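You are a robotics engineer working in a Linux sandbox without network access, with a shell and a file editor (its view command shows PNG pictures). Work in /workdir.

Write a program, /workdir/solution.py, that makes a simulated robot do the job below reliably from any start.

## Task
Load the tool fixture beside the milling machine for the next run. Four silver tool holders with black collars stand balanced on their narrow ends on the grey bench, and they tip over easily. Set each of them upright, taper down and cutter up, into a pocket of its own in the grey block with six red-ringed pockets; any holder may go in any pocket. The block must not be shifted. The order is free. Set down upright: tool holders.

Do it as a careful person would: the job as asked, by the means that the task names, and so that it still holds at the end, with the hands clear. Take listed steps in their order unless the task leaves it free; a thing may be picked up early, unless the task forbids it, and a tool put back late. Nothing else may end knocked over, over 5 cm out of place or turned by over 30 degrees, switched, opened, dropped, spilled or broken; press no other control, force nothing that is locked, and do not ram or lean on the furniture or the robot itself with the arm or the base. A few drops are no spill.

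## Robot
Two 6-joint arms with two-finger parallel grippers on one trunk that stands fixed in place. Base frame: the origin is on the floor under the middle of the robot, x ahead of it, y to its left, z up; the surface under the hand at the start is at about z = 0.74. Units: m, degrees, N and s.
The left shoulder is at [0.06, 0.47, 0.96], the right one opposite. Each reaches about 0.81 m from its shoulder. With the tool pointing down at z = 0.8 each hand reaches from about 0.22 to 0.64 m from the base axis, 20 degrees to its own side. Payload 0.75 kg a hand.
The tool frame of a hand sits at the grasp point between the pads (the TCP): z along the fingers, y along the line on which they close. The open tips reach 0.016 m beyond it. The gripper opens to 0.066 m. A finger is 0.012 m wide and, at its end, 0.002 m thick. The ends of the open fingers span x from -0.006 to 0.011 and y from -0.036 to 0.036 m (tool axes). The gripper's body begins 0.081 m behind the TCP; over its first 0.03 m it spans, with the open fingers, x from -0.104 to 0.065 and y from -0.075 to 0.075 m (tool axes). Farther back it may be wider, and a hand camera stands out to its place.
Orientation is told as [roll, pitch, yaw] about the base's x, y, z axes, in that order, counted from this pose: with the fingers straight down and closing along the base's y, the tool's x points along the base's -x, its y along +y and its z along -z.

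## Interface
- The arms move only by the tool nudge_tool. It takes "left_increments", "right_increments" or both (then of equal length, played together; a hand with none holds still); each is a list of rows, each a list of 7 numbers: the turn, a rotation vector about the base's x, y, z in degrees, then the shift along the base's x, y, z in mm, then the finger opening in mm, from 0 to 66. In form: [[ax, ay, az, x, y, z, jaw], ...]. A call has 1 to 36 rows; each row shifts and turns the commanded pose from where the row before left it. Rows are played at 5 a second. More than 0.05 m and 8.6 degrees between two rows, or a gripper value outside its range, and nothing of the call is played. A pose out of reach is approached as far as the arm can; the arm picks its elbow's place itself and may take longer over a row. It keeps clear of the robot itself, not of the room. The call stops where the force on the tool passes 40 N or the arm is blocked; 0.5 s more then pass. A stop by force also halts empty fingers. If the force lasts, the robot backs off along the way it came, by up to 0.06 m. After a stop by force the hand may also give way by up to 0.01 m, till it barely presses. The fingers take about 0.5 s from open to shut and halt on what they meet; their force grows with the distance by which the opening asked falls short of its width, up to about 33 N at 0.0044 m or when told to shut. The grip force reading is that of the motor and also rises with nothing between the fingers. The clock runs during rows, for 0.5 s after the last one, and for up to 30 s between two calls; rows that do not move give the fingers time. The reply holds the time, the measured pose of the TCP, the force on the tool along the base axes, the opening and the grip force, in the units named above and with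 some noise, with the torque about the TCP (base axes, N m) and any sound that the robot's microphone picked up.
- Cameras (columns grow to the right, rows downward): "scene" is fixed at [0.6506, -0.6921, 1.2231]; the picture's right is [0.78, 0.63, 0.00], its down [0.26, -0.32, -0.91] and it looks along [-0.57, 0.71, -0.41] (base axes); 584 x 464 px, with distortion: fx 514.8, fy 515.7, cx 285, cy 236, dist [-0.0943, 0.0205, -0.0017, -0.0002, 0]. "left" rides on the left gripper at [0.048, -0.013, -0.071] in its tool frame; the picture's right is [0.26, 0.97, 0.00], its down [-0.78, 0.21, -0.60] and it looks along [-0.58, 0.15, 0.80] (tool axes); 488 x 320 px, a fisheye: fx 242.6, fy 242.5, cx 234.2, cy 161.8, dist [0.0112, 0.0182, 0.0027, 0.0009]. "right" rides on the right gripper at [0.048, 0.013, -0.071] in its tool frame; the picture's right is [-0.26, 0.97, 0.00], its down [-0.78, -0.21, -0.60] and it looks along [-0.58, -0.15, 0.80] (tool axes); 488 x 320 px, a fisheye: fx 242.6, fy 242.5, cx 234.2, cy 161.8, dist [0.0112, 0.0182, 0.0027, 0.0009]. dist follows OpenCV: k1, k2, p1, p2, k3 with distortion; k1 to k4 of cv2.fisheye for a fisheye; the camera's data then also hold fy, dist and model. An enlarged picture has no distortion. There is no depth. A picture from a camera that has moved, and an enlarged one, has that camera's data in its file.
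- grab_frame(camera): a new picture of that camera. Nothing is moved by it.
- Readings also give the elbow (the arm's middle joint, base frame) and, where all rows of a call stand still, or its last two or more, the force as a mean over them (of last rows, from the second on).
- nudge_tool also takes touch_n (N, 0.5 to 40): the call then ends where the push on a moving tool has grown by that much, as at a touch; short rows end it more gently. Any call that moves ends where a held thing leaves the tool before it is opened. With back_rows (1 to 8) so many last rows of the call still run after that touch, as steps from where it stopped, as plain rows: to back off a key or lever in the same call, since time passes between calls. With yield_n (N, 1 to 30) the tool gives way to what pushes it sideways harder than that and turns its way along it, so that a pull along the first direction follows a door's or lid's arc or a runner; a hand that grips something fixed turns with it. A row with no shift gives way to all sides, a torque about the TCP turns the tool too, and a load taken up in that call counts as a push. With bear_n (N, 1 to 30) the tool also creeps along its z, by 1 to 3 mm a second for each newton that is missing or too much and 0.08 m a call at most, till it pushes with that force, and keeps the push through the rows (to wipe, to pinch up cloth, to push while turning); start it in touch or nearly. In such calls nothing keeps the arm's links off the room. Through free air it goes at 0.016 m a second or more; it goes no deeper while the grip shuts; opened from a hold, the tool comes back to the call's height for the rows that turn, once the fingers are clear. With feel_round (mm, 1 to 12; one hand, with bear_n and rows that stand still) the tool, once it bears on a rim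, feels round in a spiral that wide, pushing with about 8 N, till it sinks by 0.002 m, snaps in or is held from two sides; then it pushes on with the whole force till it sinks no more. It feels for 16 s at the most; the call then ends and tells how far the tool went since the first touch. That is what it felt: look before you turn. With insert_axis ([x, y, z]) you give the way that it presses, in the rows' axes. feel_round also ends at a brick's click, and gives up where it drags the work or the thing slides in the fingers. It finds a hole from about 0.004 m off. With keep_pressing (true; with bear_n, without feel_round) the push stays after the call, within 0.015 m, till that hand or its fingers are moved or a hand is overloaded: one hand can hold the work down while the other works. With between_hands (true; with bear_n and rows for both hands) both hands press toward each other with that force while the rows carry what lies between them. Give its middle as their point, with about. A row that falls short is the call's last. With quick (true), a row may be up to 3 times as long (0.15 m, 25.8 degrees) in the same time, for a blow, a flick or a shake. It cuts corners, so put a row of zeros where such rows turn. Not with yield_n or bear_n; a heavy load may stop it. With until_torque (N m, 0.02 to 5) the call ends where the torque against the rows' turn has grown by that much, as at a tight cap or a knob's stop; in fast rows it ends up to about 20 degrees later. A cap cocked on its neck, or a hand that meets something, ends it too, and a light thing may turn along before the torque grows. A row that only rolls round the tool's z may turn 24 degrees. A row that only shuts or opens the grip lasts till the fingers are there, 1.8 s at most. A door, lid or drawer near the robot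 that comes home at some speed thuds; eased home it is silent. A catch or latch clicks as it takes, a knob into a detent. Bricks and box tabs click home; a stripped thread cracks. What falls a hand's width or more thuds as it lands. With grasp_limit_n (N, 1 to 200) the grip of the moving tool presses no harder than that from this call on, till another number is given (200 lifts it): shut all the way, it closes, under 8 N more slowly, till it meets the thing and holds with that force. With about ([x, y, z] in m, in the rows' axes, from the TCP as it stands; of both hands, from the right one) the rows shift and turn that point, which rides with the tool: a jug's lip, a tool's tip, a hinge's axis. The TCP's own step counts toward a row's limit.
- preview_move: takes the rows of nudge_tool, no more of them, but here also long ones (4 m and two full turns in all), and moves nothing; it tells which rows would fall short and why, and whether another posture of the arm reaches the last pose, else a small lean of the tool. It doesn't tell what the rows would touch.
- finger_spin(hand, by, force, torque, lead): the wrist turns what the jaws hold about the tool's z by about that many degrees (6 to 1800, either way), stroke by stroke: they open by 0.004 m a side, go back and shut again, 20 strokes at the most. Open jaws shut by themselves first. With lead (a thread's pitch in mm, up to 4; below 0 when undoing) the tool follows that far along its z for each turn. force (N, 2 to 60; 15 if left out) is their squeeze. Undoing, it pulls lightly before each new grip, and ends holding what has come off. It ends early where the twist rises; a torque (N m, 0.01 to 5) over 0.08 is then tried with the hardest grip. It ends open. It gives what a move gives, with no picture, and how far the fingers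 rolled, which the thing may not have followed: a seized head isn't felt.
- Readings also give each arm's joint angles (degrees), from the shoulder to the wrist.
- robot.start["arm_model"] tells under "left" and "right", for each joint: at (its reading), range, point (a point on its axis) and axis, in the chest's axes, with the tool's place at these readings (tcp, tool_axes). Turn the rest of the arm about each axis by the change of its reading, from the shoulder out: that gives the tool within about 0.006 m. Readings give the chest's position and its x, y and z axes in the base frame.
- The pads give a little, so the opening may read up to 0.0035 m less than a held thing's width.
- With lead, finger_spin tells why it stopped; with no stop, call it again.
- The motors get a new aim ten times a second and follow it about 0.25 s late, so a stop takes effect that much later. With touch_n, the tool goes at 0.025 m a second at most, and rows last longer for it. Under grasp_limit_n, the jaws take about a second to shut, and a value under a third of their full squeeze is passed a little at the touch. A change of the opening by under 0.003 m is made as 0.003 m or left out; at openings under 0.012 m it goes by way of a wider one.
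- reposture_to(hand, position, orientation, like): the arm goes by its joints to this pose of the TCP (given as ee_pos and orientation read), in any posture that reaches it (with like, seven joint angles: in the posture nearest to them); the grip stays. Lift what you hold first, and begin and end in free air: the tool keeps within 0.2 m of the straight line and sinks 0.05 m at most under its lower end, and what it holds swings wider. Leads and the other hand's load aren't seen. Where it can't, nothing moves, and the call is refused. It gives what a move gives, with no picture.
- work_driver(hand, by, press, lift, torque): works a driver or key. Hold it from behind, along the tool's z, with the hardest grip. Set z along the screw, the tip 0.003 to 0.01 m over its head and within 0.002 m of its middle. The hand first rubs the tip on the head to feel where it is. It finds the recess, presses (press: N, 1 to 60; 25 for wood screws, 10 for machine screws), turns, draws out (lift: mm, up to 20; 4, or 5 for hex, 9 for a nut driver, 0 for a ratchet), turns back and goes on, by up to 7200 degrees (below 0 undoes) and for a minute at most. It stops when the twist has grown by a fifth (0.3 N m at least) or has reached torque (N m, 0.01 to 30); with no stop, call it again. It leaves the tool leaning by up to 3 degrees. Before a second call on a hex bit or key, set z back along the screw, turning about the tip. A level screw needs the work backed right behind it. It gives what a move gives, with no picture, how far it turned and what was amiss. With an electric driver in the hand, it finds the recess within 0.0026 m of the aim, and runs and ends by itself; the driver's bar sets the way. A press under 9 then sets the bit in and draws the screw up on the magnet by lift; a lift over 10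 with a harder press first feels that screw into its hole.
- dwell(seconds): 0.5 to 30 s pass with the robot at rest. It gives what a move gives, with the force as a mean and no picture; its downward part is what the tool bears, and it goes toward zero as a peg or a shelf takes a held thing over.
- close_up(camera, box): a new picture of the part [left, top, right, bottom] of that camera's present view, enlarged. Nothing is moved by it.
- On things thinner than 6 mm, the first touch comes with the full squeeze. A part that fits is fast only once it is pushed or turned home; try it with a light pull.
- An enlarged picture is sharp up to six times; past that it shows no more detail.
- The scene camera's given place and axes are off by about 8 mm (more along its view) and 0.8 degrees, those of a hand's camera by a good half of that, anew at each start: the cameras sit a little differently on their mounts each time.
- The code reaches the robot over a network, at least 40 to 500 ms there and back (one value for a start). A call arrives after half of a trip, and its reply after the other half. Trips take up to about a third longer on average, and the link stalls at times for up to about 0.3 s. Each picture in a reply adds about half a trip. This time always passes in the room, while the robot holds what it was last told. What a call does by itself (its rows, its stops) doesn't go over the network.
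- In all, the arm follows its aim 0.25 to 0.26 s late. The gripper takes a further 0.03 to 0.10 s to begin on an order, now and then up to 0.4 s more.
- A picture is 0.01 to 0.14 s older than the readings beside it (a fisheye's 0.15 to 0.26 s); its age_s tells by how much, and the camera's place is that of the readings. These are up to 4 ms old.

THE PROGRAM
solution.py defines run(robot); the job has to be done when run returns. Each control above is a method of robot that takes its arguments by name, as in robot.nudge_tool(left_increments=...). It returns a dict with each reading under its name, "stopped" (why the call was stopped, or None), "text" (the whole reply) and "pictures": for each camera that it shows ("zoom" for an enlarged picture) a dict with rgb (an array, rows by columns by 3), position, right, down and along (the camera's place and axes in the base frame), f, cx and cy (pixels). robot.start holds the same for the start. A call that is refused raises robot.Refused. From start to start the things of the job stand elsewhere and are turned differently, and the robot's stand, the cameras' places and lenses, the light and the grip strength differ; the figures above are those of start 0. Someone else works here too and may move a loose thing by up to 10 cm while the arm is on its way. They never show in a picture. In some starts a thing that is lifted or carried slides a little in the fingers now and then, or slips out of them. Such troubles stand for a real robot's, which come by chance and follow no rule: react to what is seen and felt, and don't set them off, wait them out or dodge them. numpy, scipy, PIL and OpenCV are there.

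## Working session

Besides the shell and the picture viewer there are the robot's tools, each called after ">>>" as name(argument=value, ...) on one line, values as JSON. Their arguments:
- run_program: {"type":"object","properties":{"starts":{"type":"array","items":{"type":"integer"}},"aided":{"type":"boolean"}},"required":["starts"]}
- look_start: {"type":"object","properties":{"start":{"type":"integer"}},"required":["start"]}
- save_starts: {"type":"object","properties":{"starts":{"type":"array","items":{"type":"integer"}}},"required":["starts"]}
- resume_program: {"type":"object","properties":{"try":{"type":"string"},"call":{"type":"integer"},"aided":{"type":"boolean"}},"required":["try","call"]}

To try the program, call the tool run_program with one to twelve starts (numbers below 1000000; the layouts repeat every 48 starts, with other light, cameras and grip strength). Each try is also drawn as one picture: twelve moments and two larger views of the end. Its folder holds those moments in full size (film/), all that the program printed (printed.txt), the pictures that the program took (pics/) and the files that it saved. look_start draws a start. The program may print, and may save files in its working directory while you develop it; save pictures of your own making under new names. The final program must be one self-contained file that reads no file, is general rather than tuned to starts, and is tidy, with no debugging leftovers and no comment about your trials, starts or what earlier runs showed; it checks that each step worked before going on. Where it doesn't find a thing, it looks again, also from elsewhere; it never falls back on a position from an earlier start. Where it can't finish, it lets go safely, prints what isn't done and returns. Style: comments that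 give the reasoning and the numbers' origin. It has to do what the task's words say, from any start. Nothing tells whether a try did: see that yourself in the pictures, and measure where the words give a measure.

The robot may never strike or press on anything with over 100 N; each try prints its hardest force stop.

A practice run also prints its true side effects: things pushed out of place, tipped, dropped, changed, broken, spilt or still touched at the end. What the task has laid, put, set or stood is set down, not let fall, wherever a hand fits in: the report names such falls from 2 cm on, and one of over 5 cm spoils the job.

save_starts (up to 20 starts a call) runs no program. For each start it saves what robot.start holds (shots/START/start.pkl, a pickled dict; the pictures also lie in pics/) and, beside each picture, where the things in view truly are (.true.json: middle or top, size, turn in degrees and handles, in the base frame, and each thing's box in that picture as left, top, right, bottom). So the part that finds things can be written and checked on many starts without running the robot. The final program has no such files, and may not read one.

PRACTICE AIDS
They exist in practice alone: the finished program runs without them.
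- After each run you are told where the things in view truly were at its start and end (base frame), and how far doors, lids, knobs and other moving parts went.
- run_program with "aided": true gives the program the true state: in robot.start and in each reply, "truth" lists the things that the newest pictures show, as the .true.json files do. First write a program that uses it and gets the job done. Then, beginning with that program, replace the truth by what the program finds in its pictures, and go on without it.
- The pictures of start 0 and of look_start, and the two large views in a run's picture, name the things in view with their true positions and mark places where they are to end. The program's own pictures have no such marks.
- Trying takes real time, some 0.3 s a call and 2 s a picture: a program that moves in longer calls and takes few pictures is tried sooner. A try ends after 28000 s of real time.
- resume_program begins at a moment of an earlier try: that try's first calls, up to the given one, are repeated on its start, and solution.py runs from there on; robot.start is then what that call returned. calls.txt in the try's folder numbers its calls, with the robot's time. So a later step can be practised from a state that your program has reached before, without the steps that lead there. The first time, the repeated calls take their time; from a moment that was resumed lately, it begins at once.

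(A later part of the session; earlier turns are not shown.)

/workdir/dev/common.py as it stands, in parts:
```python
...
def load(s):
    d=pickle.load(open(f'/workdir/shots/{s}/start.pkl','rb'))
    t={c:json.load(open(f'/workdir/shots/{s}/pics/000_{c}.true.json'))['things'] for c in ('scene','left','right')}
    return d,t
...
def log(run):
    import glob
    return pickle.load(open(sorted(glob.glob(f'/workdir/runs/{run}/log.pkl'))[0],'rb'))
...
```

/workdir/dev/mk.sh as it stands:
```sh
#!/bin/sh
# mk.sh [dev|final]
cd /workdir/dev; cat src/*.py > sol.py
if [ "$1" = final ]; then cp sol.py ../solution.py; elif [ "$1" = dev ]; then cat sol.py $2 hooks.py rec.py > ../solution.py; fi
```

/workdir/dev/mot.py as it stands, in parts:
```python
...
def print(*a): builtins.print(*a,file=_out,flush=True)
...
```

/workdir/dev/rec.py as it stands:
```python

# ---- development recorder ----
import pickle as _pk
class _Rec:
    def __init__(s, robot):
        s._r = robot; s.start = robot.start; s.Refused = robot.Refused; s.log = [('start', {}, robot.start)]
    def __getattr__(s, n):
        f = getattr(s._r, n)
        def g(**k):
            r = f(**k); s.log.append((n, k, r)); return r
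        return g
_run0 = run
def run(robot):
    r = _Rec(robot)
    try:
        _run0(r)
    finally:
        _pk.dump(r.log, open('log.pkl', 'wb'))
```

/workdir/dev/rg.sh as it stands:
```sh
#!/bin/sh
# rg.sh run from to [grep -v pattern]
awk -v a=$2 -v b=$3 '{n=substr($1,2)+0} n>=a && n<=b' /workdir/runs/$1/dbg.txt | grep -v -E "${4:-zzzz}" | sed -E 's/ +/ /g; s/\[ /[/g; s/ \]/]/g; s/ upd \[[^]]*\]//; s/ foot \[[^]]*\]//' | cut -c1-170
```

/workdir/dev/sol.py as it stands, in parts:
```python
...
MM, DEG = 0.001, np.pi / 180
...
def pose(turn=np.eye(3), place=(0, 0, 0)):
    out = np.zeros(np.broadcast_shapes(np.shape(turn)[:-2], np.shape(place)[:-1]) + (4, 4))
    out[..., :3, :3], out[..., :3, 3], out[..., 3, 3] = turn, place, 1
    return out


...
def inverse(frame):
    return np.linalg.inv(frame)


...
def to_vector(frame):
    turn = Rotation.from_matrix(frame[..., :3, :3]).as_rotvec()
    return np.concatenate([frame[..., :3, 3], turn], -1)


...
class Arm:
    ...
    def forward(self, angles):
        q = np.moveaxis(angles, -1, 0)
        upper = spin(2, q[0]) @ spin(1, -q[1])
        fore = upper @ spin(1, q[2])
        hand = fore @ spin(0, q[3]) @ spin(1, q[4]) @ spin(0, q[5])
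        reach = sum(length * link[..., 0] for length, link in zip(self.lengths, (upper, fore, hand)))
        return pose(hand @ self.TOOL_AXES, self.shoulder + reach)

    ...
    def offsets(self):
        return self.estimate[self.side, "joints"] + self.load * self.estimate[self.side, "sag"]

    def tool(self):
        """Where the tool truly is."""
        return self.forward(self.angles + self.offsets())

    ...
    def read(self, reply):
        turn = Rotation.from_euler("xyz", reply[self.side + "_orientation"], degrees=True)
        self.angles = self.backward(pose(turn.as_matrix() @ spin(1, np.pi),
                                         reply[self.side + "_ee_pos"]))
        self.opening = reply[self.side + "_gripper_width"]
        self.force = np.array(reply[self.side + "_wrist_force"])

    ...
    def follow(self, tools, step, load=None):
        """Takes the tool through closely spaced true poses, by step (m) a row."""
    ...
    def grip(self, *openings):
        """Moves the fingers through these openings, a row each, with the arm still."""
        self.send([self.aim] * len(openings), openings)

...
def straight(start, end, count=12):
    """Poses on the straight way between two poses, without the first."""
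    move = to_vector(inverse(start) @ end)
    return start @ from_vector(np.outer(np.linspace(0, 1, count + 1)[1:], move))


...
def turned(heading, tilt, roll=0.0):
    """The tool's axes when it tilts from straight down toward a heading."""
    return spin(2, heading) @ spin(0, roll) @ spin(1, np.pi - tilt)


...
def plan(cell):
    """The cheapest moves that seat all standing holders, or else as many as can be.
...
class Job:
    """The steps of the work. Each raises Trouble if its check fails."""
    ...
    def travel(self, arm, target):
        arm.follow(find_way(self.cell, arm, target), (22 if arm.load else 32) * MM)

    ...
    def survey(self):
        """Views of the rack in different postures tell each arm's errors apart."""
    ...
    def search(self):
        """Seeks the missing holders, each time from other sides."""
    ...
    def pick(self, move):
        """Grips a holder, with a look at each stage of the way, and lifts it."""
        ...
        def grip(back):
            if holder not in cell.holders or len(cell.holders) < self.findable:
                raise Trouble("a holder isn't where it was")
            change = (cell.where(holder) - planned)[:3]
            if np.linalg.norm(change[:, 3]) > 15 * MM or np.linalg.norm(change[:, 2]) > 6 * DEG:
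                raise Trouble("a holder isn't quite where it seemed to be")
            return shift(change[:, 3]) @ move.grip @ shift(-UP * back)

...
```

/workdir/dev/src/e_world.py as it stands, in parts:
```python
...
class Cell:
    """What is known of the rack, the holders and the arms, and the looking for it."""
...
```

```bash
cd /workdir/dev; export OMP_NUM_THREADS=1 OPENBLAS_NUM_THREADS=1; ./mk.sh; cat > t1.py <<'E'
from common import *; import sol as S, sys
np.set_printoptions(precision=1,suppress=True,linewidth=200)
def torques(a,r):
    a.read(r); q=a.angles; F=a.forward(q+np.vstack([np.zeros(6),np.eye(6)*1e-5]))
    J=S.to_vector(S.inverse(F[0])@F[1:])/1e-5; R=F[0][:3,:3]
    return -(J[:,:3]@R.T@a.force+J[:,3:]@R.T@np.array(r[a.side+'_wrist_torque']))
if __name__=='__main__':
  for run,calls in (('013_start0',range(139,170)),('013_start7',range(326,350))):
    L=log(run)
    class R: start=L[0][2]
    c=S.Cell(R); a=c.arms['right']
    for i in calls:
        n,k,r=L[i]
        if n!='nudge_tool': continue
        t=torques(a,r); rows=np.array(k['right_increments'])
        print(i,a.angles/S.DEG,np.array(r['right_ee_pos'])*1e3,r['right_orientation'],'tau',t,'sum',rows.sum(0)[:6],bool(r['stopped']))
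    print(L[calls[-1]][2]['text'][-700:] if 0 else '')
  print(log('013_start0')[149][2]['stopped'])
E
python3 t1.py
```

```text
139 [ 60.6  35.8  59.2 -22.1  24.7  33. ] [410.5  89.  876.2] [3.2, -44.1, 43.0] tau [ 0.7 -0.1 -4.4 -0.2 -2.5 -0.1] sum [ -0.5   0.1  -0.3  19.2  15.8 -26. ] False
141 [ 60.5  30.4  53.1 -21.3  25.5  32.1] [420.2 102.8 856. ] [3.2, -44.0, 42.9] tau [ 0.9  0.2 -4.5 -0.2 -2.7 -0. ] sum [ -0.1   0.1  -0.   10.8  12.9 -18.3] False
143 [ 60.3  30.7  52.9 -20.3  26.   30.9] [421.2 101.9 859.1] [3.2, -43.8, 43.0] tau [-1.5  1.4  4.3  0.   3.  -0. ] sum [ 2.  -1.   0.2  0.7  0.9 28.8] False
144 [ 60.3  30.6  53.6 -21.2  25.6  31.9] [420.8  99.9 854.2] [2.9, -43.6, 43.0] tau [-0.  -3.   1.9  0.   0.3 -0.1] sum [ -2.6   1.4  -0.1  -3.3  -3.7 -34.8] False
145 [ 60.3  30.6  53.5 -19.9  25.5  30.5] [419.8 100.9 854.4] [3.3, -43.5, 43.2] tau [ 1.   1.4 -3.7 -0.  -2.4  0.1] sum [ 1.1 -0.5  0.2  1.1  4.9 11.8] False
146 [ 60.3  30.6  53.  -20.1  25.8  30.8] [420.2 102.3 856.7] [3.3, -43.7, 43.1] tau [ 1.   1.1 -4.6 -0.1 -2.5  0. ] sum [0. 0. 0. 0. 0. 0.] False
149 [ 60.4  30.6  49.8 -16.7  32.7  26.5] [418.6  98.2 864.1] [1.3, -40.0, 44.4] tau [ 0.2  0.1 -0.2 -0.  -0.2 -0. ] sum [  2.7  -1.8   0.1  -0.8  -1.3 125.8] True
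150 [ 60.4  30.6  49.8 -16.9  32.7  26.7] [418.5  98.1 863.7] [1.2, -40.0, 44.4] tau [ 0.9  0.  -0.4  0.  -0.4 -0.1] sum [0. 0. 0. 0. 0. 0.] False
153 [ 60.5  30.6  43.8 -13.9  41.   22.9] [419.   99.9 888.4] [0.3, -37.5, 45.0] tau [-0.3 -0.7  1.6 -0.   0.8 -0.1] sum [  3.4  -2.1  -0.    1.9   2.5 123.4] True
154 [ 60.5  30.5  43.8 -13.7  41.1  22.7] [418.8  99.9 887.6] [0.3, -37.4, 45.1] tau [ 0.5  0.  -0.2  0.  -0.3 -0. ] sum [0. 0. 0. 0. 0. 0.] False
157 [ 60.5  30.5  36.  -11.8  49.5  19.9] [420.6 103.9 926.4] [0.0, -36.6, 45.4] tau [-0.8  9.   0.5 -0.2  4.3  0. ] sum [ 3.4 -2.   0.1  1.2  2.3 99.5] False
160 [ 60.5  30.7  36.5 -11.8  49.8  19.9] [419.8 101.5 924.6] [-0.2, -36.0, 45.4] tau [ 1.   5.8 -8.3 -0.2 -5.2  0. ] sum [   2.5   -1.1   36.8  -87.2 -295.7  -30.9] True
161 [ 60.4  30.7  36.3 -11.8  49.9  19.9] [419.9 101.6 924.9] [-0.2, -36.0, 45.4] tau [ 1.1  4.3 -7.2 -0.2 -4.8 -0. ] sum [0. 0. 0. 0. 0. 0.] False
164 [ 60.5  30.7  32.5 -11.2  52.8  19. ] [420.9 105.6 947.1] [0.1, -36.9, 45.4] tau [-0.8  9.5 -4.3 -0.5  0.1  0. ] sum [ 3.5 -2.1  0.1  1.5  2.4 63.5] False
167 [ 60.4  30.7  33.7 -12.   53.   20.5] [421.5 100.4 938.7] [-0.2, -35.8, 44.3] tau [ 1.   5.  -7.3 -0.2 -5.   0. ] sum [   4.4   -2.7  -42.6  -82.9 -298.   -38. ] True
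168 [ 60.5  30.7  33.4 -11.8  53.   20.3] [421.  101.7 940.6] [0.0, -36.0, 44.4] tau [ 0.6  5.9 -7.9 -0.3 -5.   0. ] sum [0. 0. 0. 0. 0. 0.] False

327 [ 60.6  22.4  44.7  67.7  25.2 -77.5] [342.3 191.9 864.5] [3.8, -60.4, 83.2] tau [-1.7 -1.8 -2.   0.1 -1.7 -0.1] sum [  0.1   0.4   0.6  -0.2  21.2 -12.7] False
329 [ 60.6  22.8  45.   68.8  25.4 -78.5] [341.6 192.1 868. ] [4.1, -60.9, 83.1] tau [2.3 4.3 0.6 0.1 2.1 0. ] sum [ 2.1 -1.3 -0.4  2.3  0.6 31. ] False
330 [ 60.7  22.5  45.3  68.6  24.7 -78.2] [341.6 191.3 862.6] [4.1, -60.4, 82.6] tau [-0.2 -3.5  1.3 -0.3 -0.7 -0. ] sum [ -2.7   1.4  -0.1  -1.6  -3.4 -36.9] False
331 [ 60.5  22.5  44.6  68.1  25.5 -77.7] [343.2 192.  866.9] [4.3, -60.7, 82.8] tau [-1.7 -1.3 -1.4  0.2 -1.2  0. ] sum [ 1.2 -0.5  0.3  2.6  1.9 15. ] False
332 [ 60.5  22.4  44.3  67.8  25.8 -77.8] [342.8 192.3 867.2] [3.8, -60.7, 83.6] tau [-0.3 -0.6  0.3 -0.  -0.2  0. ] sum [0. 0. 0. 0. 0. 0.] False
335 [ 60.4  22.5  42.9  59.6  28.2 -68.5] [340.6 189.5 866.7] [6.5, -57.7, 81.5] tau [1.2 0.1 0.7 0.  0.5 0.1] sum [  2.7  -1.1   0.4  -2.9  -1.7 124.7] True
336 [ 60.4  22.5  43.   59.8  28.2 -68.7] [340.6 189.4 866.2] [6.6, -57.7, 81.4] tau [ 0.4 -0.1  0.9 -0.1  0.3  0.1] sum [0. 0. 0. 0. 0. 0.] False
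339 [ 60.4  22.6  39.   50.   32.1 -57.2] [341.3 190.4 879.2] [8.6, -55.0, 79.6] tau [ 1.9 -0.5  1.2  0.   0.8  0.1] sum [  3.4  -1.9  -0.2   0.9   0.8 135.6] True
340 [ 60.4  22.6  39.   49.8  32.1 -56.9] [341.3 190.3 878.8] [8.6, -54.9, 79.5] tau [-0.4  0.2  0.5 -0.   0.1  0.1] sum [0. 0. 0. 0. 0. 0.] False
343 [ 60.4  22.7  33.2  41.   37.8 -46.6] [343.7 191.6 903.3] [9.4, -52.6, 78.8] tau [ 0.7 -0.3  1.3 -0.   0.9  0.1] sum [  3.5  -1.9  -0.1   0.6   0.6 123.1] True
344 [ 60.4  22.7  33.3  41.2  37.8 -46.7] [343.7 191.5 902.8] [9.5, -52.6, 78.7] tau [ 0.4  0.1  1.  -0.   0.7  0.1] sum [0. 0. 0. 0. 0. 0.] False
347 [ 60.3  22.8  24.1  34.7  45.1 -37.4] [347.1 195.2 952.1] [10.3, -52.5, 77.6] tau [ 2.5  9.1 -2.2  0.9  2.6 -0.1] sum [ 3.7 -1.9 -0.1  0.5  1.  99.3] False

stopped in row 11 (right hand): the force on the tool passed its limit at 40 N (the readings are from after the stop); the commanded pose is now the measured one
```

```bash
cd /workdir/dev; export OMP_NUM_THREADS=1 OPENBLAS_NUM_THREADS=1; ls ../runs | tr '\n' ' '; cat > t2.py <<'E'
from common import *; import sol as S, sys, glob, os
np.set_printoptions(precision=1,suppress=True,linewidth=200)
out=[]
for d in sorted(glob.glob('/workdir/runs/0*')):
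    run=d.split('/')[-1]
    if not os.path.exists(d+'/log.pkl'): continue
    L=log(run)
    if 'arm_model' not in L[0][2]: continue
    class R: start=L[0][2]
    try: c=S.Cell(R)
    except Exception: continue
    prev=L[0][2]
    for i,(n,k,r) in enumerate(L):
        if n!='nudge_tool': continue
        for side,a in c.arms.items():
            if side+'_increments' in k:
                a.read(prev); q0=a.angles.copy(); a.read(r); rows=np.array(k[side+'_increments'])
                out.append(dict(run=run,i=i,side=side,q0=q0,q1=a.angles.copy(),p0=np.array(prev[side+'_ee_pos']),p1=np.array(r[side+'_ee_pos']),rows=rows,F=a.force,w=a.opening,stop=r['stopped'],sh=a.shoulder,T=r[side+'_wrist_torque']))
        prev=r
pickle.dump(out,open('moves.pkl','wb')); print(len(out))
E
python3 t2.py; cat > t3.py <<'E'
from common import *
np.set_printoptions(precision=0,suppress=True,linewidth=200); D=np.pi/180
M=pickle.load(open('moves.pkl','rb')); o=[]
for m in M:
    s=m['rows'].sum(0)
    if m['rows'][-1,6]==0 and m['w']>0.02 and s[5]>90 and np.hypot(s[3],s[4])<20:
        r=np.linalg.norm((m['p0']-m['sh'])[:2]); o.append((r,f"{m['run']} {m['i']} {m['side'][0]} r {r:.3f} rise {m['q0'][1]/D:.0f}>{m['q1'][1]/D:.1f} el {m['q0'][2]/D:.0f}>{m['q1'][2]/D:.0f} lost {s[5]-(m['p1']-m['p0'])[2]*1e3:.0f} F {np.linalg.norm(m['F']):.0f} {m['F'][2]:.0f} {'STOP' if m['stop'] else ''}"))
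o.sort(); print(len(o))
for r,t in o[::12]+o[-32:]: print(t)
E
python3 t3.py
```

```text
003_start9 004_start0 005_start0 005_start1 005_start4 006_start1 007_start0 008_start1 008_start2 008_start3 008_start4 008_start5 008_start6 008_start7 008_start8 009_start1 009_start10 009_start11 009_start12 009_start13 009_start20 009_start24 009_start29 009_start3 009_start4 009_start6 009_start8 010_start3 010_start6 011_start1 011_start3 012_start10 012_start3 012_start5 012_start8 013_start0 013_start10 013_start2 013_start3 013_start5 013_start7 3276
123
013_start10 198 l r 0.183 rise 56>88.7 el 128>120 lost 4 F 14 -14 
009_start3 27 r r 0.313 rise 80>89.5 el 122>114 lost 12 F 15 -15 
009_start11 96 l r 0.343 rise 76>86.1 el 120>113 lost 11 F 16 -16 
013_start10 356 l r 0.362 rise 74>85.7 el 124>117 lost 16 F 16 -16 
013_start10 233 l r 0.386 rise 66>78.4 el 119>114 lost 17 F 16 -16 
009_start24 64 l r 0.416 rise 53>66.8 el 114>113 lost 9 F 14 -14 
012_start5 179 l r 0.466 rise 61>68.3 el 98>91 lost 14 F 15 -15 
013_start2 69 r r 0.539 rise 47>53.0 el 76>69 lost 34 F 14 -14 
009_start3 95 r r 0.608 rise 40>45.8 el 65>59 lost 37 F 14 -14 
008_start7 47 r r 0.647 rise 34>37.6 el 54>45 lost 26 F 14 -14 
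013_start7 343 r r 0.718 rise 23>22.7 el 39>33 lost 99 F 9 0 STOP
013_start7 159 l r 0.587 rise 22>34.2 el 48>36 lost 38 F 13 -13 
013_start0 34 r r 0.590 rise 39>43.7 el 64>56 lost 15 F 15 -14 
009_start4 59 r r 0.599 rise 42>48.0 el 70>63 lost 26 F 14 -14 
009_start24 137 r r 0.600 rise 42>48.9 el 70>64 lost 38 F 14 -14 
009_start24 28 r r 0.607 rise 41>46.7 el 68>61 lost 39 F 14 -14 
009_start3 95 r r 0.608 rise 40>45.8 el 65>59 lost 37 F 14 -14 
009_start13 62 r r 0.609 rise 40>46.2 el 66>60 lost 41 F 14 -14 
013_start3 61 r r 0.610 rise 37>43.1 el 62>56 lost 38 F 14 -14 
012_start3 213 l r 0.613 rise 23>34.4 el 47>32 lost 33 F 10 -10 
013_start7 63 r r 0.615 rise 39>44.7 el 65>58 lost 41 F 13 -13 
013_start10 146 r r 0.616 rise 39>45.2 el 65>58 lost 42 F 21 -8 
009_start6 63 r r 0.617 rise 40>46.2 el 66>59 lost 17 F 14 -14 
009_start12 65 r r 0.619 rise 40>45.8 el 65>59 lost 37 F 13 -13 
008_start6 28 r r 0.620 rise 35>37.6 el 52>43 lost 39 F 14 -14 
012_start10 36 r r 0.627 rise 38>43.4 el 63>55 lost 33 F 15 -15 
009_start10 28 r r 0.629 rise 37>42.7 el 60>53 lost 42 F 16 -16 
013_start10 33 r r 0.630 rise 38>43.3 el 62>55 lost 42 F 14 -14 
008_start7 47 r r 0.647 rise 34>37.6 el 54>45 lost 26 F 14 -14 
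013_start7 37 r r 0.647 rise 35>41.0 el 61>55 lost 42 F 13 -13 
009_start6 28 r r 0.650 rise 36>41.4 el 61>56 lost 42 F 13 -13 
009_start3 61 r r 0.651 rise 33>38.8 el 58>51 lost 42 F 14 -14 
013_start3 33 r r 0.653 rise 33>38.2 el 57>50 lost 19 F 13 -13 
012_start3 34 r r 0.654 rise 32>37.9 el 57>50 lost 17 F 14 -14 
013_start0 153 r r 0.672 rise 31>30.6 el 50>44 lost 99 F 7 1 STOP
013_start0 157 r r 0.673 rise 31>30.5 el 44>36 lost 61 F 38 -16 
013_start0 149 r r 0.676 rise 31>30.6 el 53>50 lost 118 F 1 0 STOP
009_start12 132 r r 0.679 rise 31>36.7 el 54>47 lost 47 F 14 -14 
008_start8 63 r r 0.693 rise 27>27.1 el 45>39 lost 109 F 11 1 STOP
013_start7 339 r r 0.717 rise 23>22.6 el 43>39 lost 123 F 7 0 STOP
013_start7 343 r r 0.718 rise 23>22.7 el 39>33 lost 99 F 9 0 STOP
013_start7 347 r r 0.720 rise 23>22.8 el 33>24 lost 50 F 29 -13 
013_start7 335 r r 0.720 rise 22>22.5 el 44>43 lost 125 F 6 -1 STOP
```

```bash
cd /workdir/dev; export OMP_NUM_THREADS=1 OPENBLAS_NUM_THREADS=1; cat > t3.py <<'E'
from common import *
np.set_printoptions(precision=1,suppress=True,linewidth=200); D=np.pi/180
M=pickle.load(open('moves.pkl','rb')); o=[]
def show(m):
    s=m['rows'].sum(0); r=np.linalg.norm((m['p0']-m['sh'])[:2]); b=m['q1'][0]; u=np.array([np.cos(b),np.sin(b)])
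    print(f"{m['run']} {m['i']} {m['side'][0]} r {r:.3f} q {m['q0'][:3]/D}>{m['q1'][:3]/D} cmd {s[3:]} Frad {m['F'][:2]@u:.0f} Fz {m['F'][2]:.0f} T {m['T']} w {m['w']*1e3:.0f} {m['stop'][:18] if m['stop'] else ''}")
for m in M:
    if m['run']=='008_start8' and 55<m['i']<70 or m['run']=='009_start12' and 124<m['i']<136 or m['run']=='013_start0' and 140<m['i']<158: show(m)
print()
seen={}
for m in M:
    if m['stop'] and 'force' in m['stop']:
        seen[m['run']]=seen.get(m['run'],0)+1
        if seen[m['run']]<3: show(m)
print(seen)
print(log('013_start0')[0][2]['arm_model']['right']['range'])
E
python3 t3.py
```

```text
008_start8 57 r r 0.656 q [58.9 38.9 59.3]>[58.4 32.3 51.5] cmd [ 14.3  16.9 -22.2 462. ] Frad -25 Fz 1 T [0.25, -0.21, 0.09] w 66 
008_start8 59 r r 0.678 q [58.4 32.3 51.5]>[58.1 27.1 44.8] cmd [ 11.3  12.1 -16.6 462. ] Frad -27 Fz 2 T [0.39, -0.1, 0.04] w 66 
008_start8 61 r r 0.693 q [58.1 27.1 44.8]>[58.  27.  44.5] cmd [  0.   0.   0. 256.] Frad -28 Fz 2 T [0.24, -0.05, 0.07] w 31 
008_start8 63 r r 0.693 q [58.  27.  44.5]>[58.  27.1 39.2] cmd [ -1.1   2.3 129.    0. ] Frad 11 Fz 1 T [-0.32, 0.26, -0.08] w 31 stopped in row 9 (
009_start12 126 r r 0.637 q [60.2 43.1 67. ]>[59.7 36.7 60.2] cmd [ 14.5  16.9 -25.7 528. ] Frad -20 Fz 2 T [0.3, -0.19, 0.12] w 66 
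009_start12 128 r r 0.660 q [59.7 36.7 60.2]>[59.5 31.6 54.3] cmd [ 11.2  12.6 -18.3 594. ] Frad -20 Fz 2 T [0.26, -0.15, 0.15] w 66 
009_start12 130 r r 0.677 q [59.5 31.6 54.3]>[59.3 31.4 54. ] cmd [  0.   0.   0. 256.] Frad 1 Fz 4 T [-0.32, 0.05, -0.11] w 31 
009_start12 132 r r 0.679 q [59.3 31.4 54. ]>[59.5 36.7 46.8] cmd [  2.2   0.2 131.5   0. ] Frad 1 Fz -14 T [0.35, -0.29, 0.12] w 31 
009_start12 135 r r 0.680 q [59.5 36.7 46.8]>[  7.5  77.4 111.5] cmd [   5.2 -411.   -59.5    0. ] Frad 1 Fz 3 T [0.05, 0.24, 0.34] w 31 
013_start0 141 r r 0.660 q [60.6 35.8 59.2]>[60.5 30.4 53.1] cmd [ 10.8  12.9 -18.3 594. ] Frad -23 Fz 3 T [0.33, -0.12, 0.1] w 66 
013_start0 143 r r 0.677 q [60.5 30.4 53.1]>[60.3 30.7 52.9] cmd [  0.7   0.9  28.8 264. ] Frad 27 Fz -6 T [-0.32, 0.16, -0.12] w 66 
013_start0 144 r r 0.676 q [60.3 30.7 52.9]>[60.3 30.6 53.6] cmd [ -3.3  -3.7 -34.8 264. ] Frad 1 Fz 5 T [-0.31, 0.2, -0.17] w 66 
013_start0 145 r r 0.675 q [60.3 30.6 53.6]>[60.3 30.6 53.5] cmd [  1.1   4.9  11.8 198. ] Frad -14 Fz 1 T [-0.38, 0.13, -0.08] w 66 
013_start0 146 r r 0.675 q [60.3 30.6 53.5]>[60.3 30.6 53. ] cmd [  0.   0.   0. 256.] Frad -21 Fz 1 T [0.37, -0.14, 0.15] w 31 
013_start0 149 r r 0.676 q [60.3 30.6 53. ]>[60.4 30.6 49.8] cmd [ -0.8  -1.3 125.8   0. ] Frad -1 Fz 0 T [-0.04, 0.06, -0.04] w 31 stopped in row 11 
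013_start0 150 r r 0.672 q [60.4 30.6 49.8]>[60.4 30.6 49.8] cmd [0. 0. 0. 0.] Frad -2 Fz 0 T [-0.06, 0.11, -0.05] w 31 
013_start0 153 r r 0.672 q [60.4 30.6 49.8]>[60.5 30.6 43.8] cmd [  1.9   2.5 123.4   0. ] Frad 7 Fz 1 T [-0.31, 0.24, -0.1] w 31 stopped in row 13 
013_start0 154 r r 0.674 q [60.5 30.6 43.8]>[60.5 30.5 43.8] cmd [0. 0. 0. 0.] Frad -1 Fz 0 T [-0.18, 0.14, -0.07] w 31 
013_start0 157 r r 0.673 q [60.5 30.5 43.8]>[60.5 30.5 36. ] cmd [ 1.2  2.3 99.5  0. ] Frad 35 Fz -16 T [0.32, -0.25, 0.05] w 31 

008_start8 63 r r 0.693 q [58.  27.  44.5]>[58.  27.1 39.2] cmd [ -1.1   2.3 129.    0. ] Frad 11 Fz 1 T [-0.32, 0.26, -0.08] w 31 stopped in row 9 (
012_start3 219 l r 0.612 q [-49.8  34.4  31.7]>[-49.8  35.8  34.5] cmd [-144.   171.   -77.5    0. ] Frad -32 Fz -11 T [-0.41, -0.22, 0.06] w 31 stopped in row 3 (
012_start3 223 l r 0.608 q [-49.8  35.6  34.2]>[-49.6  36.6  36.9] cmd [-165.1  305.3  -25.     0. ] Frad -4 Fz -1 T [0.13, 0.24, -0.1] w 31 stopped in row 4 (
012_start8 58 r r 0.446 q [-9.1 37.8 74.8]>[-9.2 37.8 74.6] cmd [ -1.9   0.8  -5.5 312. ] Frad 5 Fz 4 T [0.01, -0.23, 0.07] w 51 stopped in row 3 (
013_start0 149 r r 0.676 q [60.3 30.6 53. ]>[60.4 30.6 49.8] cmd [ -0.8  -1.3 125.8   0. ] Frad -1 Fz 0 T [-0.04, 0.06, -0.04] w 31 stopped in row 11 
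013_start0 153 r r 0.672 q [60.4 30.6 49.8]>[60.5 30.6 43.8] cmd [  1.9   2.5 123.4   0. ] Frad 7 Fz 1 T [-0.31, 0.24, -0.1] w 31 stopped in row 13 
013_start7 335 r r 0.720 q [60.5 22.4 44.3]>[60.4 22.5 42.9] cmd [ -2.9  -1.7 124.7   0. ] Frad 6 Fz -1 T [-0.16, 0.16, 0.38] w 29 stopped in row 11 
013_start7 339 r r 0.717 q [60.4 22.5 43. ]>[60.4 22.6 39. ] cmd [  0.9   0.8 135.6   0. ] Frad 7 Fz 0 T [-0.25, 0.16, 0.33] w 29 stopped in row 12 
{'008_start8': 1, '012_start3': 3, '012_start8': 1, '013_start0': 37, '013_start7': 32}
[[-175.0, 175.0], [-104.0, 70.0], [0.0, 0.0], [2.0, 178.0], [-175.0, 175.0], [-105.0, 126.0], [-175.0, 175.0]]
```

```bash
cd /workdir/dev; export OMP_NUM_THREADS=1 OPENBLAS_NUM_THREADS=1; cat p1.py; ./rg.sh 008_start8 63 75 "see"; python3 - <<'E'
from common import *
o=[]
for s in range(36):
    d,t=load(s); H={}
    for c in t.values():
        for x in c:
            if x['name']=='tool holder': H[tuple(np.round(x['centre'][:2],3))]=1
            if x['name']=='tool holder rack': R=np.array(x['centre'][:2])
    H=np.array(list(H)); r=np.minimum(np.hypot(H[:,0]-0.06,H[:,1]-0.47),np.hypot(H[:,0]-0.06,H[:,1]+0.47))
    print(s,np.sort(r).round(2),'rack l/r',np.hypot(R[0]-.06,R[1]-.47).round(2),np.hypot(R[0]-.06,R[1]+.47).round(2),end=' | ' if s%2==0 else '\n')
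E
```

```text
from common import *; from sol import *; import time, sys
class R: pass
def truecell(s):
    d,t=load(s); r=R(); r.start=d; c=Cell(r)
    for x in t['scene']:
        if x['name']=='tool holder':
            h=Thing(holder_outline); c.put(h,shift([*x['centre'][:2],BENCH-FOOT]),sigmas(1,1)); c.holders.append(h); c.bench_span=[min(c.bench_span[0],x['centre'][0]),max(c.bench_span[1],x['centre'][0])]
        elif 'rack' in x['name']:
            c.rack=Thing(rack_outline); c.put(c.rack,pose(spin(2,x['yaw']*DEG+(0 if x['size'][0]<x['size'][1] else np.pi/2)),[*x['centre'][:2],0.81]),sigmas(1,1))
    return c
if __name__=='__main__':
  for s in range(36):
    c=truecell(s); y0=c.where(c.rack)
    if s!=9:
        ok=c.find_rack(c.overview); ok or print('NORACK'); R_=c.where(c.rack).copy(); R_[:3,3]=y0[:3,3]; c.put(c.rack,R_,sigmas(1,1))
    t0=time.time(); m=plan(c)
    print(s,len(m),'|'.join(f'{x.arm.side[0]}{attitude(x.arm,x.grip)[1]/DEG:.0f} p{c.pocket_at(x.site)}' for x in m),round(time.time()-t0,1))
[63] TROUBLE the right arm was stopped: stopped in row 9 (right hand): the force on the tool passed its limit at 40 N (the readings are from after the stop); the commande
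[63] move r to [444.8 107.1 947.8] miss [-1.1 -1.2 -65.7] 3.3deg F [5.5 9.2 1.1] w 31.3 lag [0.27, 0.77, -1.11, -0.88, 0.81, 0.72] t 111.1
[69] Traceback (most recent call last):
[69] cpu 12 clock 116.6
0 [0.23 0.39 0.4  0.52] rack l/r 0.66 0.46 | 1 [0.24 0.33 0.46 0.49] rack l/r 0.68 0.45
2 [0.39 0.46 0.47 0.47] rack l/r 0.68 0.47 | 3 [0.31 0.33 0.4  0.5 ] rack l/r 0.67 0.4
4 [0.43 0.49 0.54 0.57] rack l/r 0.69 0.42 | 5 [0.3  0.35 0.38 0.46] rack l/r 0.64 0.44
6 [0.37 0.4  0.41 0.54] rack l/r 0.7 0.44 | 7 [0.38 0.39 0.52 0.54] rack l/r 0.7 0.46
8 [0.34 0.35 0.46 0.53] rack l/r 0.7 0.44 | 9 [0.23 0.39 0.52 0.53] rack l/r 0.76 0.44
10 [0.33 0.35 0.46 0.47] rack l/r 0.66 0.49 | 11 [0.34 0.39 0.43 0.47] rack l/r 0.58 0.48
12 [0.36 0.41 0.45 0.54] rack l/r 0.8 0.38 | 13 [0.32 0.38 0.53 0.55] rack l/r 0.7 0.44
14 [0.31 0.34 0.41 0.54] rack l/r 0.66 0.49 | 15 [0.3  0.35 0.46 0.54] rack l/r 0.7 0.48
16 [0.3  0.38 0.48 0.54] rack l/r 0.68 0.39 | 17 [0.37 0.4  0.45 0.53] rack l/r 0.7 0.46
18 [0.32 0.34 0.41 0.43] rack l/r 0.62 0.44 | 19 [0.43 0.51 0.51 0.58] rack l/r 0.75 0.47
20 [0.35 0.42 0.43 0.54] rack l/r 0.8 0.35 | 21 [0.38 0.42 0.44 0.48] rack l/r 0.65 0.46
22 [0.4  0.44 0.48 0.51] rack l/r 0.62 0.59 | 23 [0.34 0.38 0.53 0.55] rack l/r 0.73 0.45
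24 [0.37 0.41 0.43 0.53] rack l/r 0.81 0.38 | 25 [0.23 0.38 0.41 0.49] rack l/r 0.73 0.39
26 [0.35 0.38 0.48 0.56] rack l/r 0.67 0.43 | 27 [0.37 0.49 0.5  0.5 ] rack l/r 0.67 0.48
28 [0.4  0.47 0.48 0.57] rack l/r 0.74 0.49 | 29 [0.38 0.39 0.5  0.53] rack l/r 0.81 0.46
30 [0.35 0.43 0.48 0.51] rack l/r 0.67 0.47 | 31 [0.35 0.36 0.44 0.5 ] rack l/r 0.65 0.44
32 [0.37 0.45 0.47 0.62] rack l/r 0.75 0.43 | 33 [0.26 0.27 0.39 0.44] rack l/r 0.62 0.43
34 [0.34 0.36 0.46 0.58] rack l/r 0.7 0.46 | 35 [0.32 0.34 0.41 0.5 ] rack l/r 0.65 0.47
```

```bash
cd /workdir/dev; cat > exp6.py <<'E'

def _work(self):
    cell=self.cell; arm=cell.arms['right']
    self.survey()
    if len(cell.holders)<4: self.search()
    m=[m for m in plan(cell) if m.arm is arm and m.holder]
    m=min(m,key=lambda m:np.linalg.norm((m.grip[:3,3]-arm.shoulder)[:2]))
    self.pick(m)
    def P(r,tilt,b=35*DEG): return pose(turned(b,tilt*DEG),[arm.shoulder[0]+r*np.cos(b),arm.shoulder[1]+r*np.sin(b),1.04])
    def joints(dq,step=8*MM):
        arm.follow(arm.forward(arm.angles+arm.offsets()+np.outer(np.linspace(0,1,9)[1:],dq)*DEG),step)
    out=[]
    try:
        self.travel(arm,P(0.5,70,50*DEG))
        for r in np.arange(0.62,0.78,0.02):
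            arm.follow(straight(arm.tool(),P(r,70,50*DEG)),15*MM); q=arm.angles.copy(); f0=np.linalg.norm(arm.force)
            joints([0,1.2,-1,0,0,0])
            d=(arm.angles-q)[1]/DEG
            out.append(f'{r:.2f} el{q[2]/DEG:.0f} F{f0:.0f} d{d:.1f} F{np.linalg.norm(arm.force):.0f} w{arm.opening/MM:.0f}')
            if d<0.3:
                for k in (2.5,4,6):
                    q=arm.angles.copy(); joints([0,k,-1,0,0,0]); out.append(f'+{k} d{(arm.angles-q)[1]/DEG:.1f} F{np.linalg.norm(arm.force):.0f}')
                    if (arm.angles-q)[1]>0.5*DEG: break
                else: break
    except Trouble as t: out.append(str(t)[:50])
    print(' | '.join(out))
Job.work=_work
Job.finish=lambda s:None
E
./mk.sh dev exp6.py
```

```text
(no output)
```

>>> run_program(starts=[0,7,8,12], aided=true)

```text
start 0: the program ran to its end; ended at 89 s after 35 calls; force stops 0; side effects: holder is still touched; picture: runs/014_start0/film.png
truly, at the start (base frame, m): tool holder middle [0.419, 0.099, 0.821], turned 9.0 degrees; tool holder rack middle [0.353, -0.118, 0.775], turned 14.0 degrees; tool holder middle [0.269, -0.371, 0.821], turned 172.0 degrees; tool holder middle [0.219, 0.098, 0.821], turned -167.0 degrees; tool holder middle [0.347, 0.209, 0.821], turned -126.0 degrees
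truly, at the end (base frame, m): tool holder middle [0.419, 0.099, 0.821], turned 9.0 degrees; tool holder rack middle [0.353, -0.118, 0.775], turned 14.0 degrees; tool holder middle [0.269, -0.372, 0.906], turned 172.0 degrees; tool holder middle [0.219, 0.098, 0.821], turned -167.0 degrees; tool holder middle [0.347, 0.209, 0.821], turned -126.0 degrees; aluminium blank middle [0.55, -0.503, 0.758], turned -91.0 degrees; parts tray middle [0.55, -0.56, 0.751], turned -90.0 degrees; vice jaw middle [0.354, -0.73, 0.806], slid to 0.0 (shut 0.0, open 0.008); fixture pallet middle [0.32, -0.73, 0.774], turned -90.0 degrees; vice screw middle [0.377, -0.73, 0.789], turned to -0.0 degrees (shut 0.0, open -720.0); aluminium blank middle [0.55, -0.615, 0.758], turned -89.0 degrees
truly, parts that move: vice jaw slides from 0 (shut) to 8 (open) mm: 0 at the start, 0 to 0 on the way, 0 at the end; vice screw turns from 0 (shut) to -720 (open) degrees: -0 at the start, -0 to -0 on the way, -0 at the end; rack clear button slides from 0 (shut) to 3 (open) mm: -0 at the start, -0 to -0 on the way, -0 at the end
the right arm has no clear way

start 7: the program ran to its end; ended at 92 s after 36 calls; force stops 0; side effects: holder is still touched; picture: runs/014_start7/film.png
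truly, at the start (base frame, m): tool holder middle [0.457, 0.137, 0.821], turned -166.0 degrees; tool holder rack middle [0.387, -0.144, 0.775], turned 86.0 degrees; tool holder middle [0.423, -0.366, 0.821], turned -60.0 degrees; tool holder middle [0.419, 0.065, 0.821], turned -3.0 degrees; tool holder middle [0.237, 0.119, 0.821], turned -64.0 degrees
truly, at the end (base frame, m): tool holder middle [0.457, 0.137, 0.821], turned -166.0 degrees; tool holder rack middle [0.387, -0.144, 0.775], turned 86.0 degrees; tool holder middle [0.424, -0.367, 0.908], turned -60.0 degrees; tool holder middle [0.419, 0.065, 0.821], turned -3.0 degrees; tool holder middle [0.237, 0.119, 0.821], turned -64.0 degrees; aluminium blank middle [0.6, -0.553, 0.758], turned -91.0 degrees; parts tray middle [0.6, -0.61, 0.751], turned -90.0 degrees; aluminium blank middle [0.6, -0.665, 0.758], turned -89.0 degrees; rack clear button middle [0.81, -0.346, 0.748], slid to -0.0 (shut 0.0, open 0.003); vice screw middle [0.427, -0.78, 0.789], turned to -0.0 degrees (shut 0.0, open -720.0)
truly, parts that move: vice screw turns from 0 (shut) to -720 (open) degrees: -0 at the start, -0 to -0 on the way, -0 at the end; rack clear button slides from 0 (shut) to 3 (open) mm: -0 at the start, -0 to -0 on the way, -0 at the end
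the right arm has no clear way

start 8: the program ran to its end; ended at 94 s after 38 calls; force stops 0; side effects: holder is still touched; picture: runs/014_start8/film.png
truly, at the start (base frame, m): tool holder middle [0.446, 0.106, 0.821], turned -87.0 degrees; tool holder rack middle [0.368, -0.155, 0.775], turned 45.0 degrees; tool holder middle [0.394, -0.363, 0.821], turned 136.0 degrees; tool holder middle [0.278, 0.208, 0.821], turned 143.0 degrees; tool holder middle [0.477, 0.267, 0.821], turned -89.0 degrees; aluminium blank middle [0.6, -0.453, 0.758], turned -91.0 degrees
truly, at the end (base frame, m): tool holder middle [0.446, 0.106, 0.821], turned -87.0 degrees; tool holder rack middle [0.368, -0.155, 0.775], turned 45.0 degrees; tool holder middle [0.392, -0.364, 0.906], turned 135.0 degrees; tool holder middle [0.278, 0.208, 0.821], turned 143.0 degrees; tool holder middle [0.477, 0.267, 0.821], turned -89.0 degrees; aluminium blank middle [0.6, -0.453, 0.758], turned -91.0 degrees; parts tray middle [0.6, -0.51, 0.751], turned -90.0 degrees; aluminium blank middle [0.6, -0.565, 0.758], turned -89.0 degrees; vice jaw middle [0.404, -0.68, 0.806], slid to 0.0 (shut 0.0, open 0.008); vice screw middle [0.427, -0.68, 0.789], turned to -0.0 degrees (shut 0.0, open -720.0); fixture pallet middle [0.37, -0.68, 0.774], turned -90.0 degrees; fixture pallet middle [0.644, 0.589, 1.309], turned -90.0 degrees
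truly, parts that move: vice jaw slides from 0 (shut) to 8 (open) mm: 0 at the start, 0 to 0 on the way, 0 at the end; vice screw turns from 0 (shut) to -720 (open) degrees: -0 at the start, -0 to -0 on the way, -0 at the end; rack clear button slides from 0 (shut) to 3 (open) mm: -0 at the start, -0 to -0 on the way, -0 at the end
the right arm has no clear way

start 12: the program ran to its end; ended at 92 s after 35 calls; force stops 0; side effects: holder is still touched; picture: runs/014_start12/film.png
truly, at the start (base frame, m): tool holder middle [0.437, 0.086, 0.821], turned 100.0 degrees; tool holder rack middle [0.381, -0.265, 0.775], turned 77.0 degrees; tool holder middle [0.422, -0.446, 0.821], turned -178.0 degrees; tool holder middle [0.233, -0.056, 0.821], turned -32.0 degrees; tool holder middle [0.254, 0.11, 0.821], turned 78.0 degrees; aluminium blank middle [0.6, -0.553, 0.758], turned -91.0 degrees; parts tray middle [0.6, -0.61, 0.751], turned -90.0 degrees; aluminium blank middle [0.6, -0.665, 0.758], turned -89.0 degrees
truly, at the end (base frame, m): tool holder middle [0.437, 0.086, 0.821], turned 100.0 degrees; tool holder rack middle [0.381, -0.265, 0.775], turned 77.0 degrees; tool holder middle [0.423, -0.444, 0.906], turned -178.0 degrees; tool holder middle [0.233, -0.056, 0.821], turned -32.0 degrees; tool holder middle [0.254, 0.11, 0.821], turned 78.0 degrees; aluminium blank middle [0.6, -0.553, 0.758], turned -91.0 degrees; parts tray middle [0.6, -0.61, 0.751], turned -90.0 degrees; aluminium blank middle [0.6, -0.665, 0.758], turned -89.0 degrees; vice screw middle [0.427, -0.78, 0.789], turned to -0.0 degrees (shut 0.0, open -720.0); fixture pallet middle [0.37, -0.78, 0.774], turned -90.0 degrees; fixture pallet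 middle [0.644, 0.489, 1.309], turned -90.0 degrees; aluminium blank middle [0.644, 0.489, 1.351], turned -90.0 degrees
truly, parts that move: vice screw turns from 0 (shut) to -720 (open) degrees: -0 at the start, -0 to -0 on the way, -0 at the end; rack clear button slides from 0 (shut) to 3 (open) mm: -0 at the start, -0 to -0 on the way, -0 at the end
the right arm has no clear way
```

```bash
cd /workdir/dev; sed -i 's/P(0.5,70,50\*DEG)/P(0.52,20,8*DEG)/; s/P(r,70,50\*DEG)/P(r,44+(r-0.62)*180,8*DEG)/; s/,1.04\])/,0.95])/; s/np.arange(0.62,0.78,0.02)/np.arange(0.62,0.76,0.015)/' exp6.py; ./mk.sh dev exp6.py
```

```text
(no output)
```

>>> run_program(starts=[0,7,12], aided=true)

```text
start 0: the program ran to its end; ended at 129 s after 50 calls; force stops 1, the hardest at 40 N; side effects: holder tipped; holder is still touched; holder does not stay where it was left; picture: runs/015_start0/film.png
truly, at the start (base frame, m): tool holder middle [0.419, 0.099, 0.821], turned 9.0 degrees; tool holder rack middle [0.353, -0.118, 0.775], turned 14.0 degrees; tool holder middle [0.269, -0.371, 0.821], turned 172.0 degrees; tool holder middle [0.219, 0.098, 0.821], turned -167.0 degrees; tool holder middle [0.347, 0.209, 0.821], turned -126.0 degrees
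truly, at the end (base frame, m): tool holder middle [0.419, 0.099, 0.821], turned 9.0 degrees; tool holder rack middle [0.353, -0.118, 0.775], turned 14.0 degrees; tool holder middle [0.779, -0.371, 0.95], turned 143.0 degrees; tool holder middle [0.219, 0.098, 0.821], turned -167.0 degrees; tool holder middle [0.347, 0.209, 0.821], turned -126.0 degrees; rack count button middle [0.828, -0.296, 0.748], slid to -0.0 (shut 0.0, open 0.003); aluminium blank middle [0.55, -0.503, 0.758], turned -91.0 degrees; parts tray middle [0.55, -0.56, 0.751], turned -90.0 degrees; aluminium blank middle [0.55, -0.615, 0.758], turned -89.0 degrees
truly, parts that move: vice jaw slides from 0 (shut) to 8 (open) mm: 0 at the start, 0 to 0 on the way, 0 at the end; vice screw turns from 0 (shut) to -720 (open) degrees: -0 at the start, -0 to -0 on the way, -0 at the end; rack count button slides from 0 (shut) to 3 (open) mm: -0 at the start, -0 to -0 on the way, -0 at the end
0.62 el68 F20 d0.9 F15 w31 | 0.64 el67 F21 d1.1 F15 w31 | 0.65 el65 F20 d0.9 F15 w31 | 0.67 el62 F22 d1.4 F13 w31 | 0.68 el59 F23 d1.0 F14 w31 | 0.70 el57 F22 d0.1 F29 w31 | +2.5 d0.1 F34 | the right arm was stopped: stopped in row 7 (right

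start 7: the program ran to its end; ended at 142 s after 56 calls; force stops 1, the hardest at 40 N; side effects: holder tipped; holder is still touched; holder does not stay where it was left; picture: runs/015_start7/film.png
truly, at the start (base frame, m): tool holder middle [0.457, 0.137, 0.821], turned -166.0 degrees; tool holder rack middle [0.387, -0.144, 0.775], turned 86.0 degrees; tool holder middle [0.423, -0.366, 0.821], turned -60.0 degrees; tool holder middle [0.419, 0.065, 0.821], turned -3.0 degrees; tool holder middle [0.237, 0.119, 0.821], turned -64.0 degrees
truly, at the end (base frame, m): tool holder middle [0.457, 0.137, 0.821], turned -166.0 degrees; tool holder rack middle [0.387, -0.144, 0.775], turned 86.0 degrees; tool holder middle [0.794, -0.368, 0.948], turned -73.0 degrees; tool holder middle [0.419, 0.065, 0.821], turned -3.0 degrees; tool holder middle [0.237, 0.119, 0.821], turned -64.0 degrees; rack clear button middle [0.81, -0.346, 0.748], slid to -0.0 (shut 0.0, open 0.003); rack count button middle [0.878, -0.346, 0.748], slid to -0.0 (shut 0.0, open 0.003); aluminium blank middle [0.6, -0.553, 0.758], turned -91.0 degrees; parts tray middle [0.6, -0.61, 0.751], turned -90.0 degrees; aluminium blank middle [0.6, -0.665, 0.758], turned -89.0 degrees
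truly, parts that move: vice screw turns from 0 (shut) to -720 (open) degrees: -0 at the start, -0 to -0 on the way, -0 at the end; rack clear button slides from 0 (shut) to 3 (open) mm: -0 at the start, -0 to -0 on the way, -0 at the end; rack count button slides from 0 (shut) to 3 (open) mm: -0 at the start, -0 to -0 on the way, -0 at the end
0.62 el68 F19 d1.1 F15 w31 | 0.64 el67 F19 d1.2 F13 w31 | 0.65 el64 F20 d1.1 F13 w31 | 0.67 el62 F20 d1.3 F13 w31 | 0.68 el59 F21 d1.1 F19 w31 | 0.70 el56 F22 d1.1 F15 w31 | 0.71 el52 F23 d0.0 F21 w31 | the right arm was stopped: stopped in row 12 (righ

start 12: the program ran to its end; ended at 132 s after 51 calls; force stops 1, the hardest at 40 N; side effects: holder tipped; holder is still touched; holder does not stay where it was left; picture: runs/015_start12/film.png
truly, at the start (base frame, m): tool holder middle [0.437, 0.086, 0.821], turned 100.0 degrees; tool holder rack middle [0.381, -0.265, 0.775], turned 77.0 degrees; tool holder middle [0.422, -0.446, 0.821], turned -178.0 degrees; tool holder middle [0.233, -0.056, 0.821], turned -32.0 degrees; tool holder middle [0.254, 0.11, 0.821], turned 78.0 degrees; aluminium blank middle [0.6, -0.553, 0.758], turned -91.0 degrees; parts tray middle [0.6, -0.61, 0.751], turned -90.0 degrees; aluminium blank middle [0.6, -0.665, 0.758], turned -89.0 degrees
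truly, at the end (base frame, m): tool holder middle [0.437, 0.086, 0.821], turned 100.0 degrees; tool holder rack middle [0.381, -0.265, 0.775], turned 77.0 degrees; tool holder middle [0.797, -0.362, 0.937], turned 167.0 degrees; tool holder middle [0.233, -0.056, 0.821], turned -32.0 degrees; tool holder middle [0.254, 0.11, 0.821], turned 78.0 degrees; rack clear button middle [0.81, -0.346, 0.748], slid to -0.0 (shut 0.0, open 0.003); rack count button middle [0.878, -0.346, 0.748], slid to -0.0 (shut 0.0, open 0.003); aluminium blank middle [0.6, -0.553, 0.758], turned -91.0 degrees; parts tray middle [0.6, -0.61, 0.751], turned -90.0 degrees; aluminium blank middle [0.6, -0.665, 0.758], turned -89.0 degrees; fixture pallet middle [0.644, 0.489, 1.309], turned -90.0 degrees; aluminium blank middle [0.644, 0.489, 1.351], turned -90.0 degrees
truly, parts that move: vice screw turns from 0 (shut) to -720 (open) degrees: -0 at the start, -0 to -0 on the way, -0 at the end; rack clear button slides from 0 (shut) to 3 (open) mm: -0 at the start, -0 to -0 on the way, -0 at the end; rack count button slides from 0 (shut) to 3 (open) mm: -0 at the start, -0 to -0 on the way, -0 at the end
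0.62 el70 F19 d0.8 F15 w31 | 0.64 el67 F19 d1.1 F12 w31 | 0.65 el64 F18 d1.3 F14 w31 | 0.67 el63 F16 d0.9 F14 w31 | 0.68 el60 F21 d1.0 F13 w31 | 0.70 el56 F20 d1.1 F13 w31 | 0.71 el53 F23 d0.1 F25 w31 | the right arm was stopped: stopped in row 11 (righ
```

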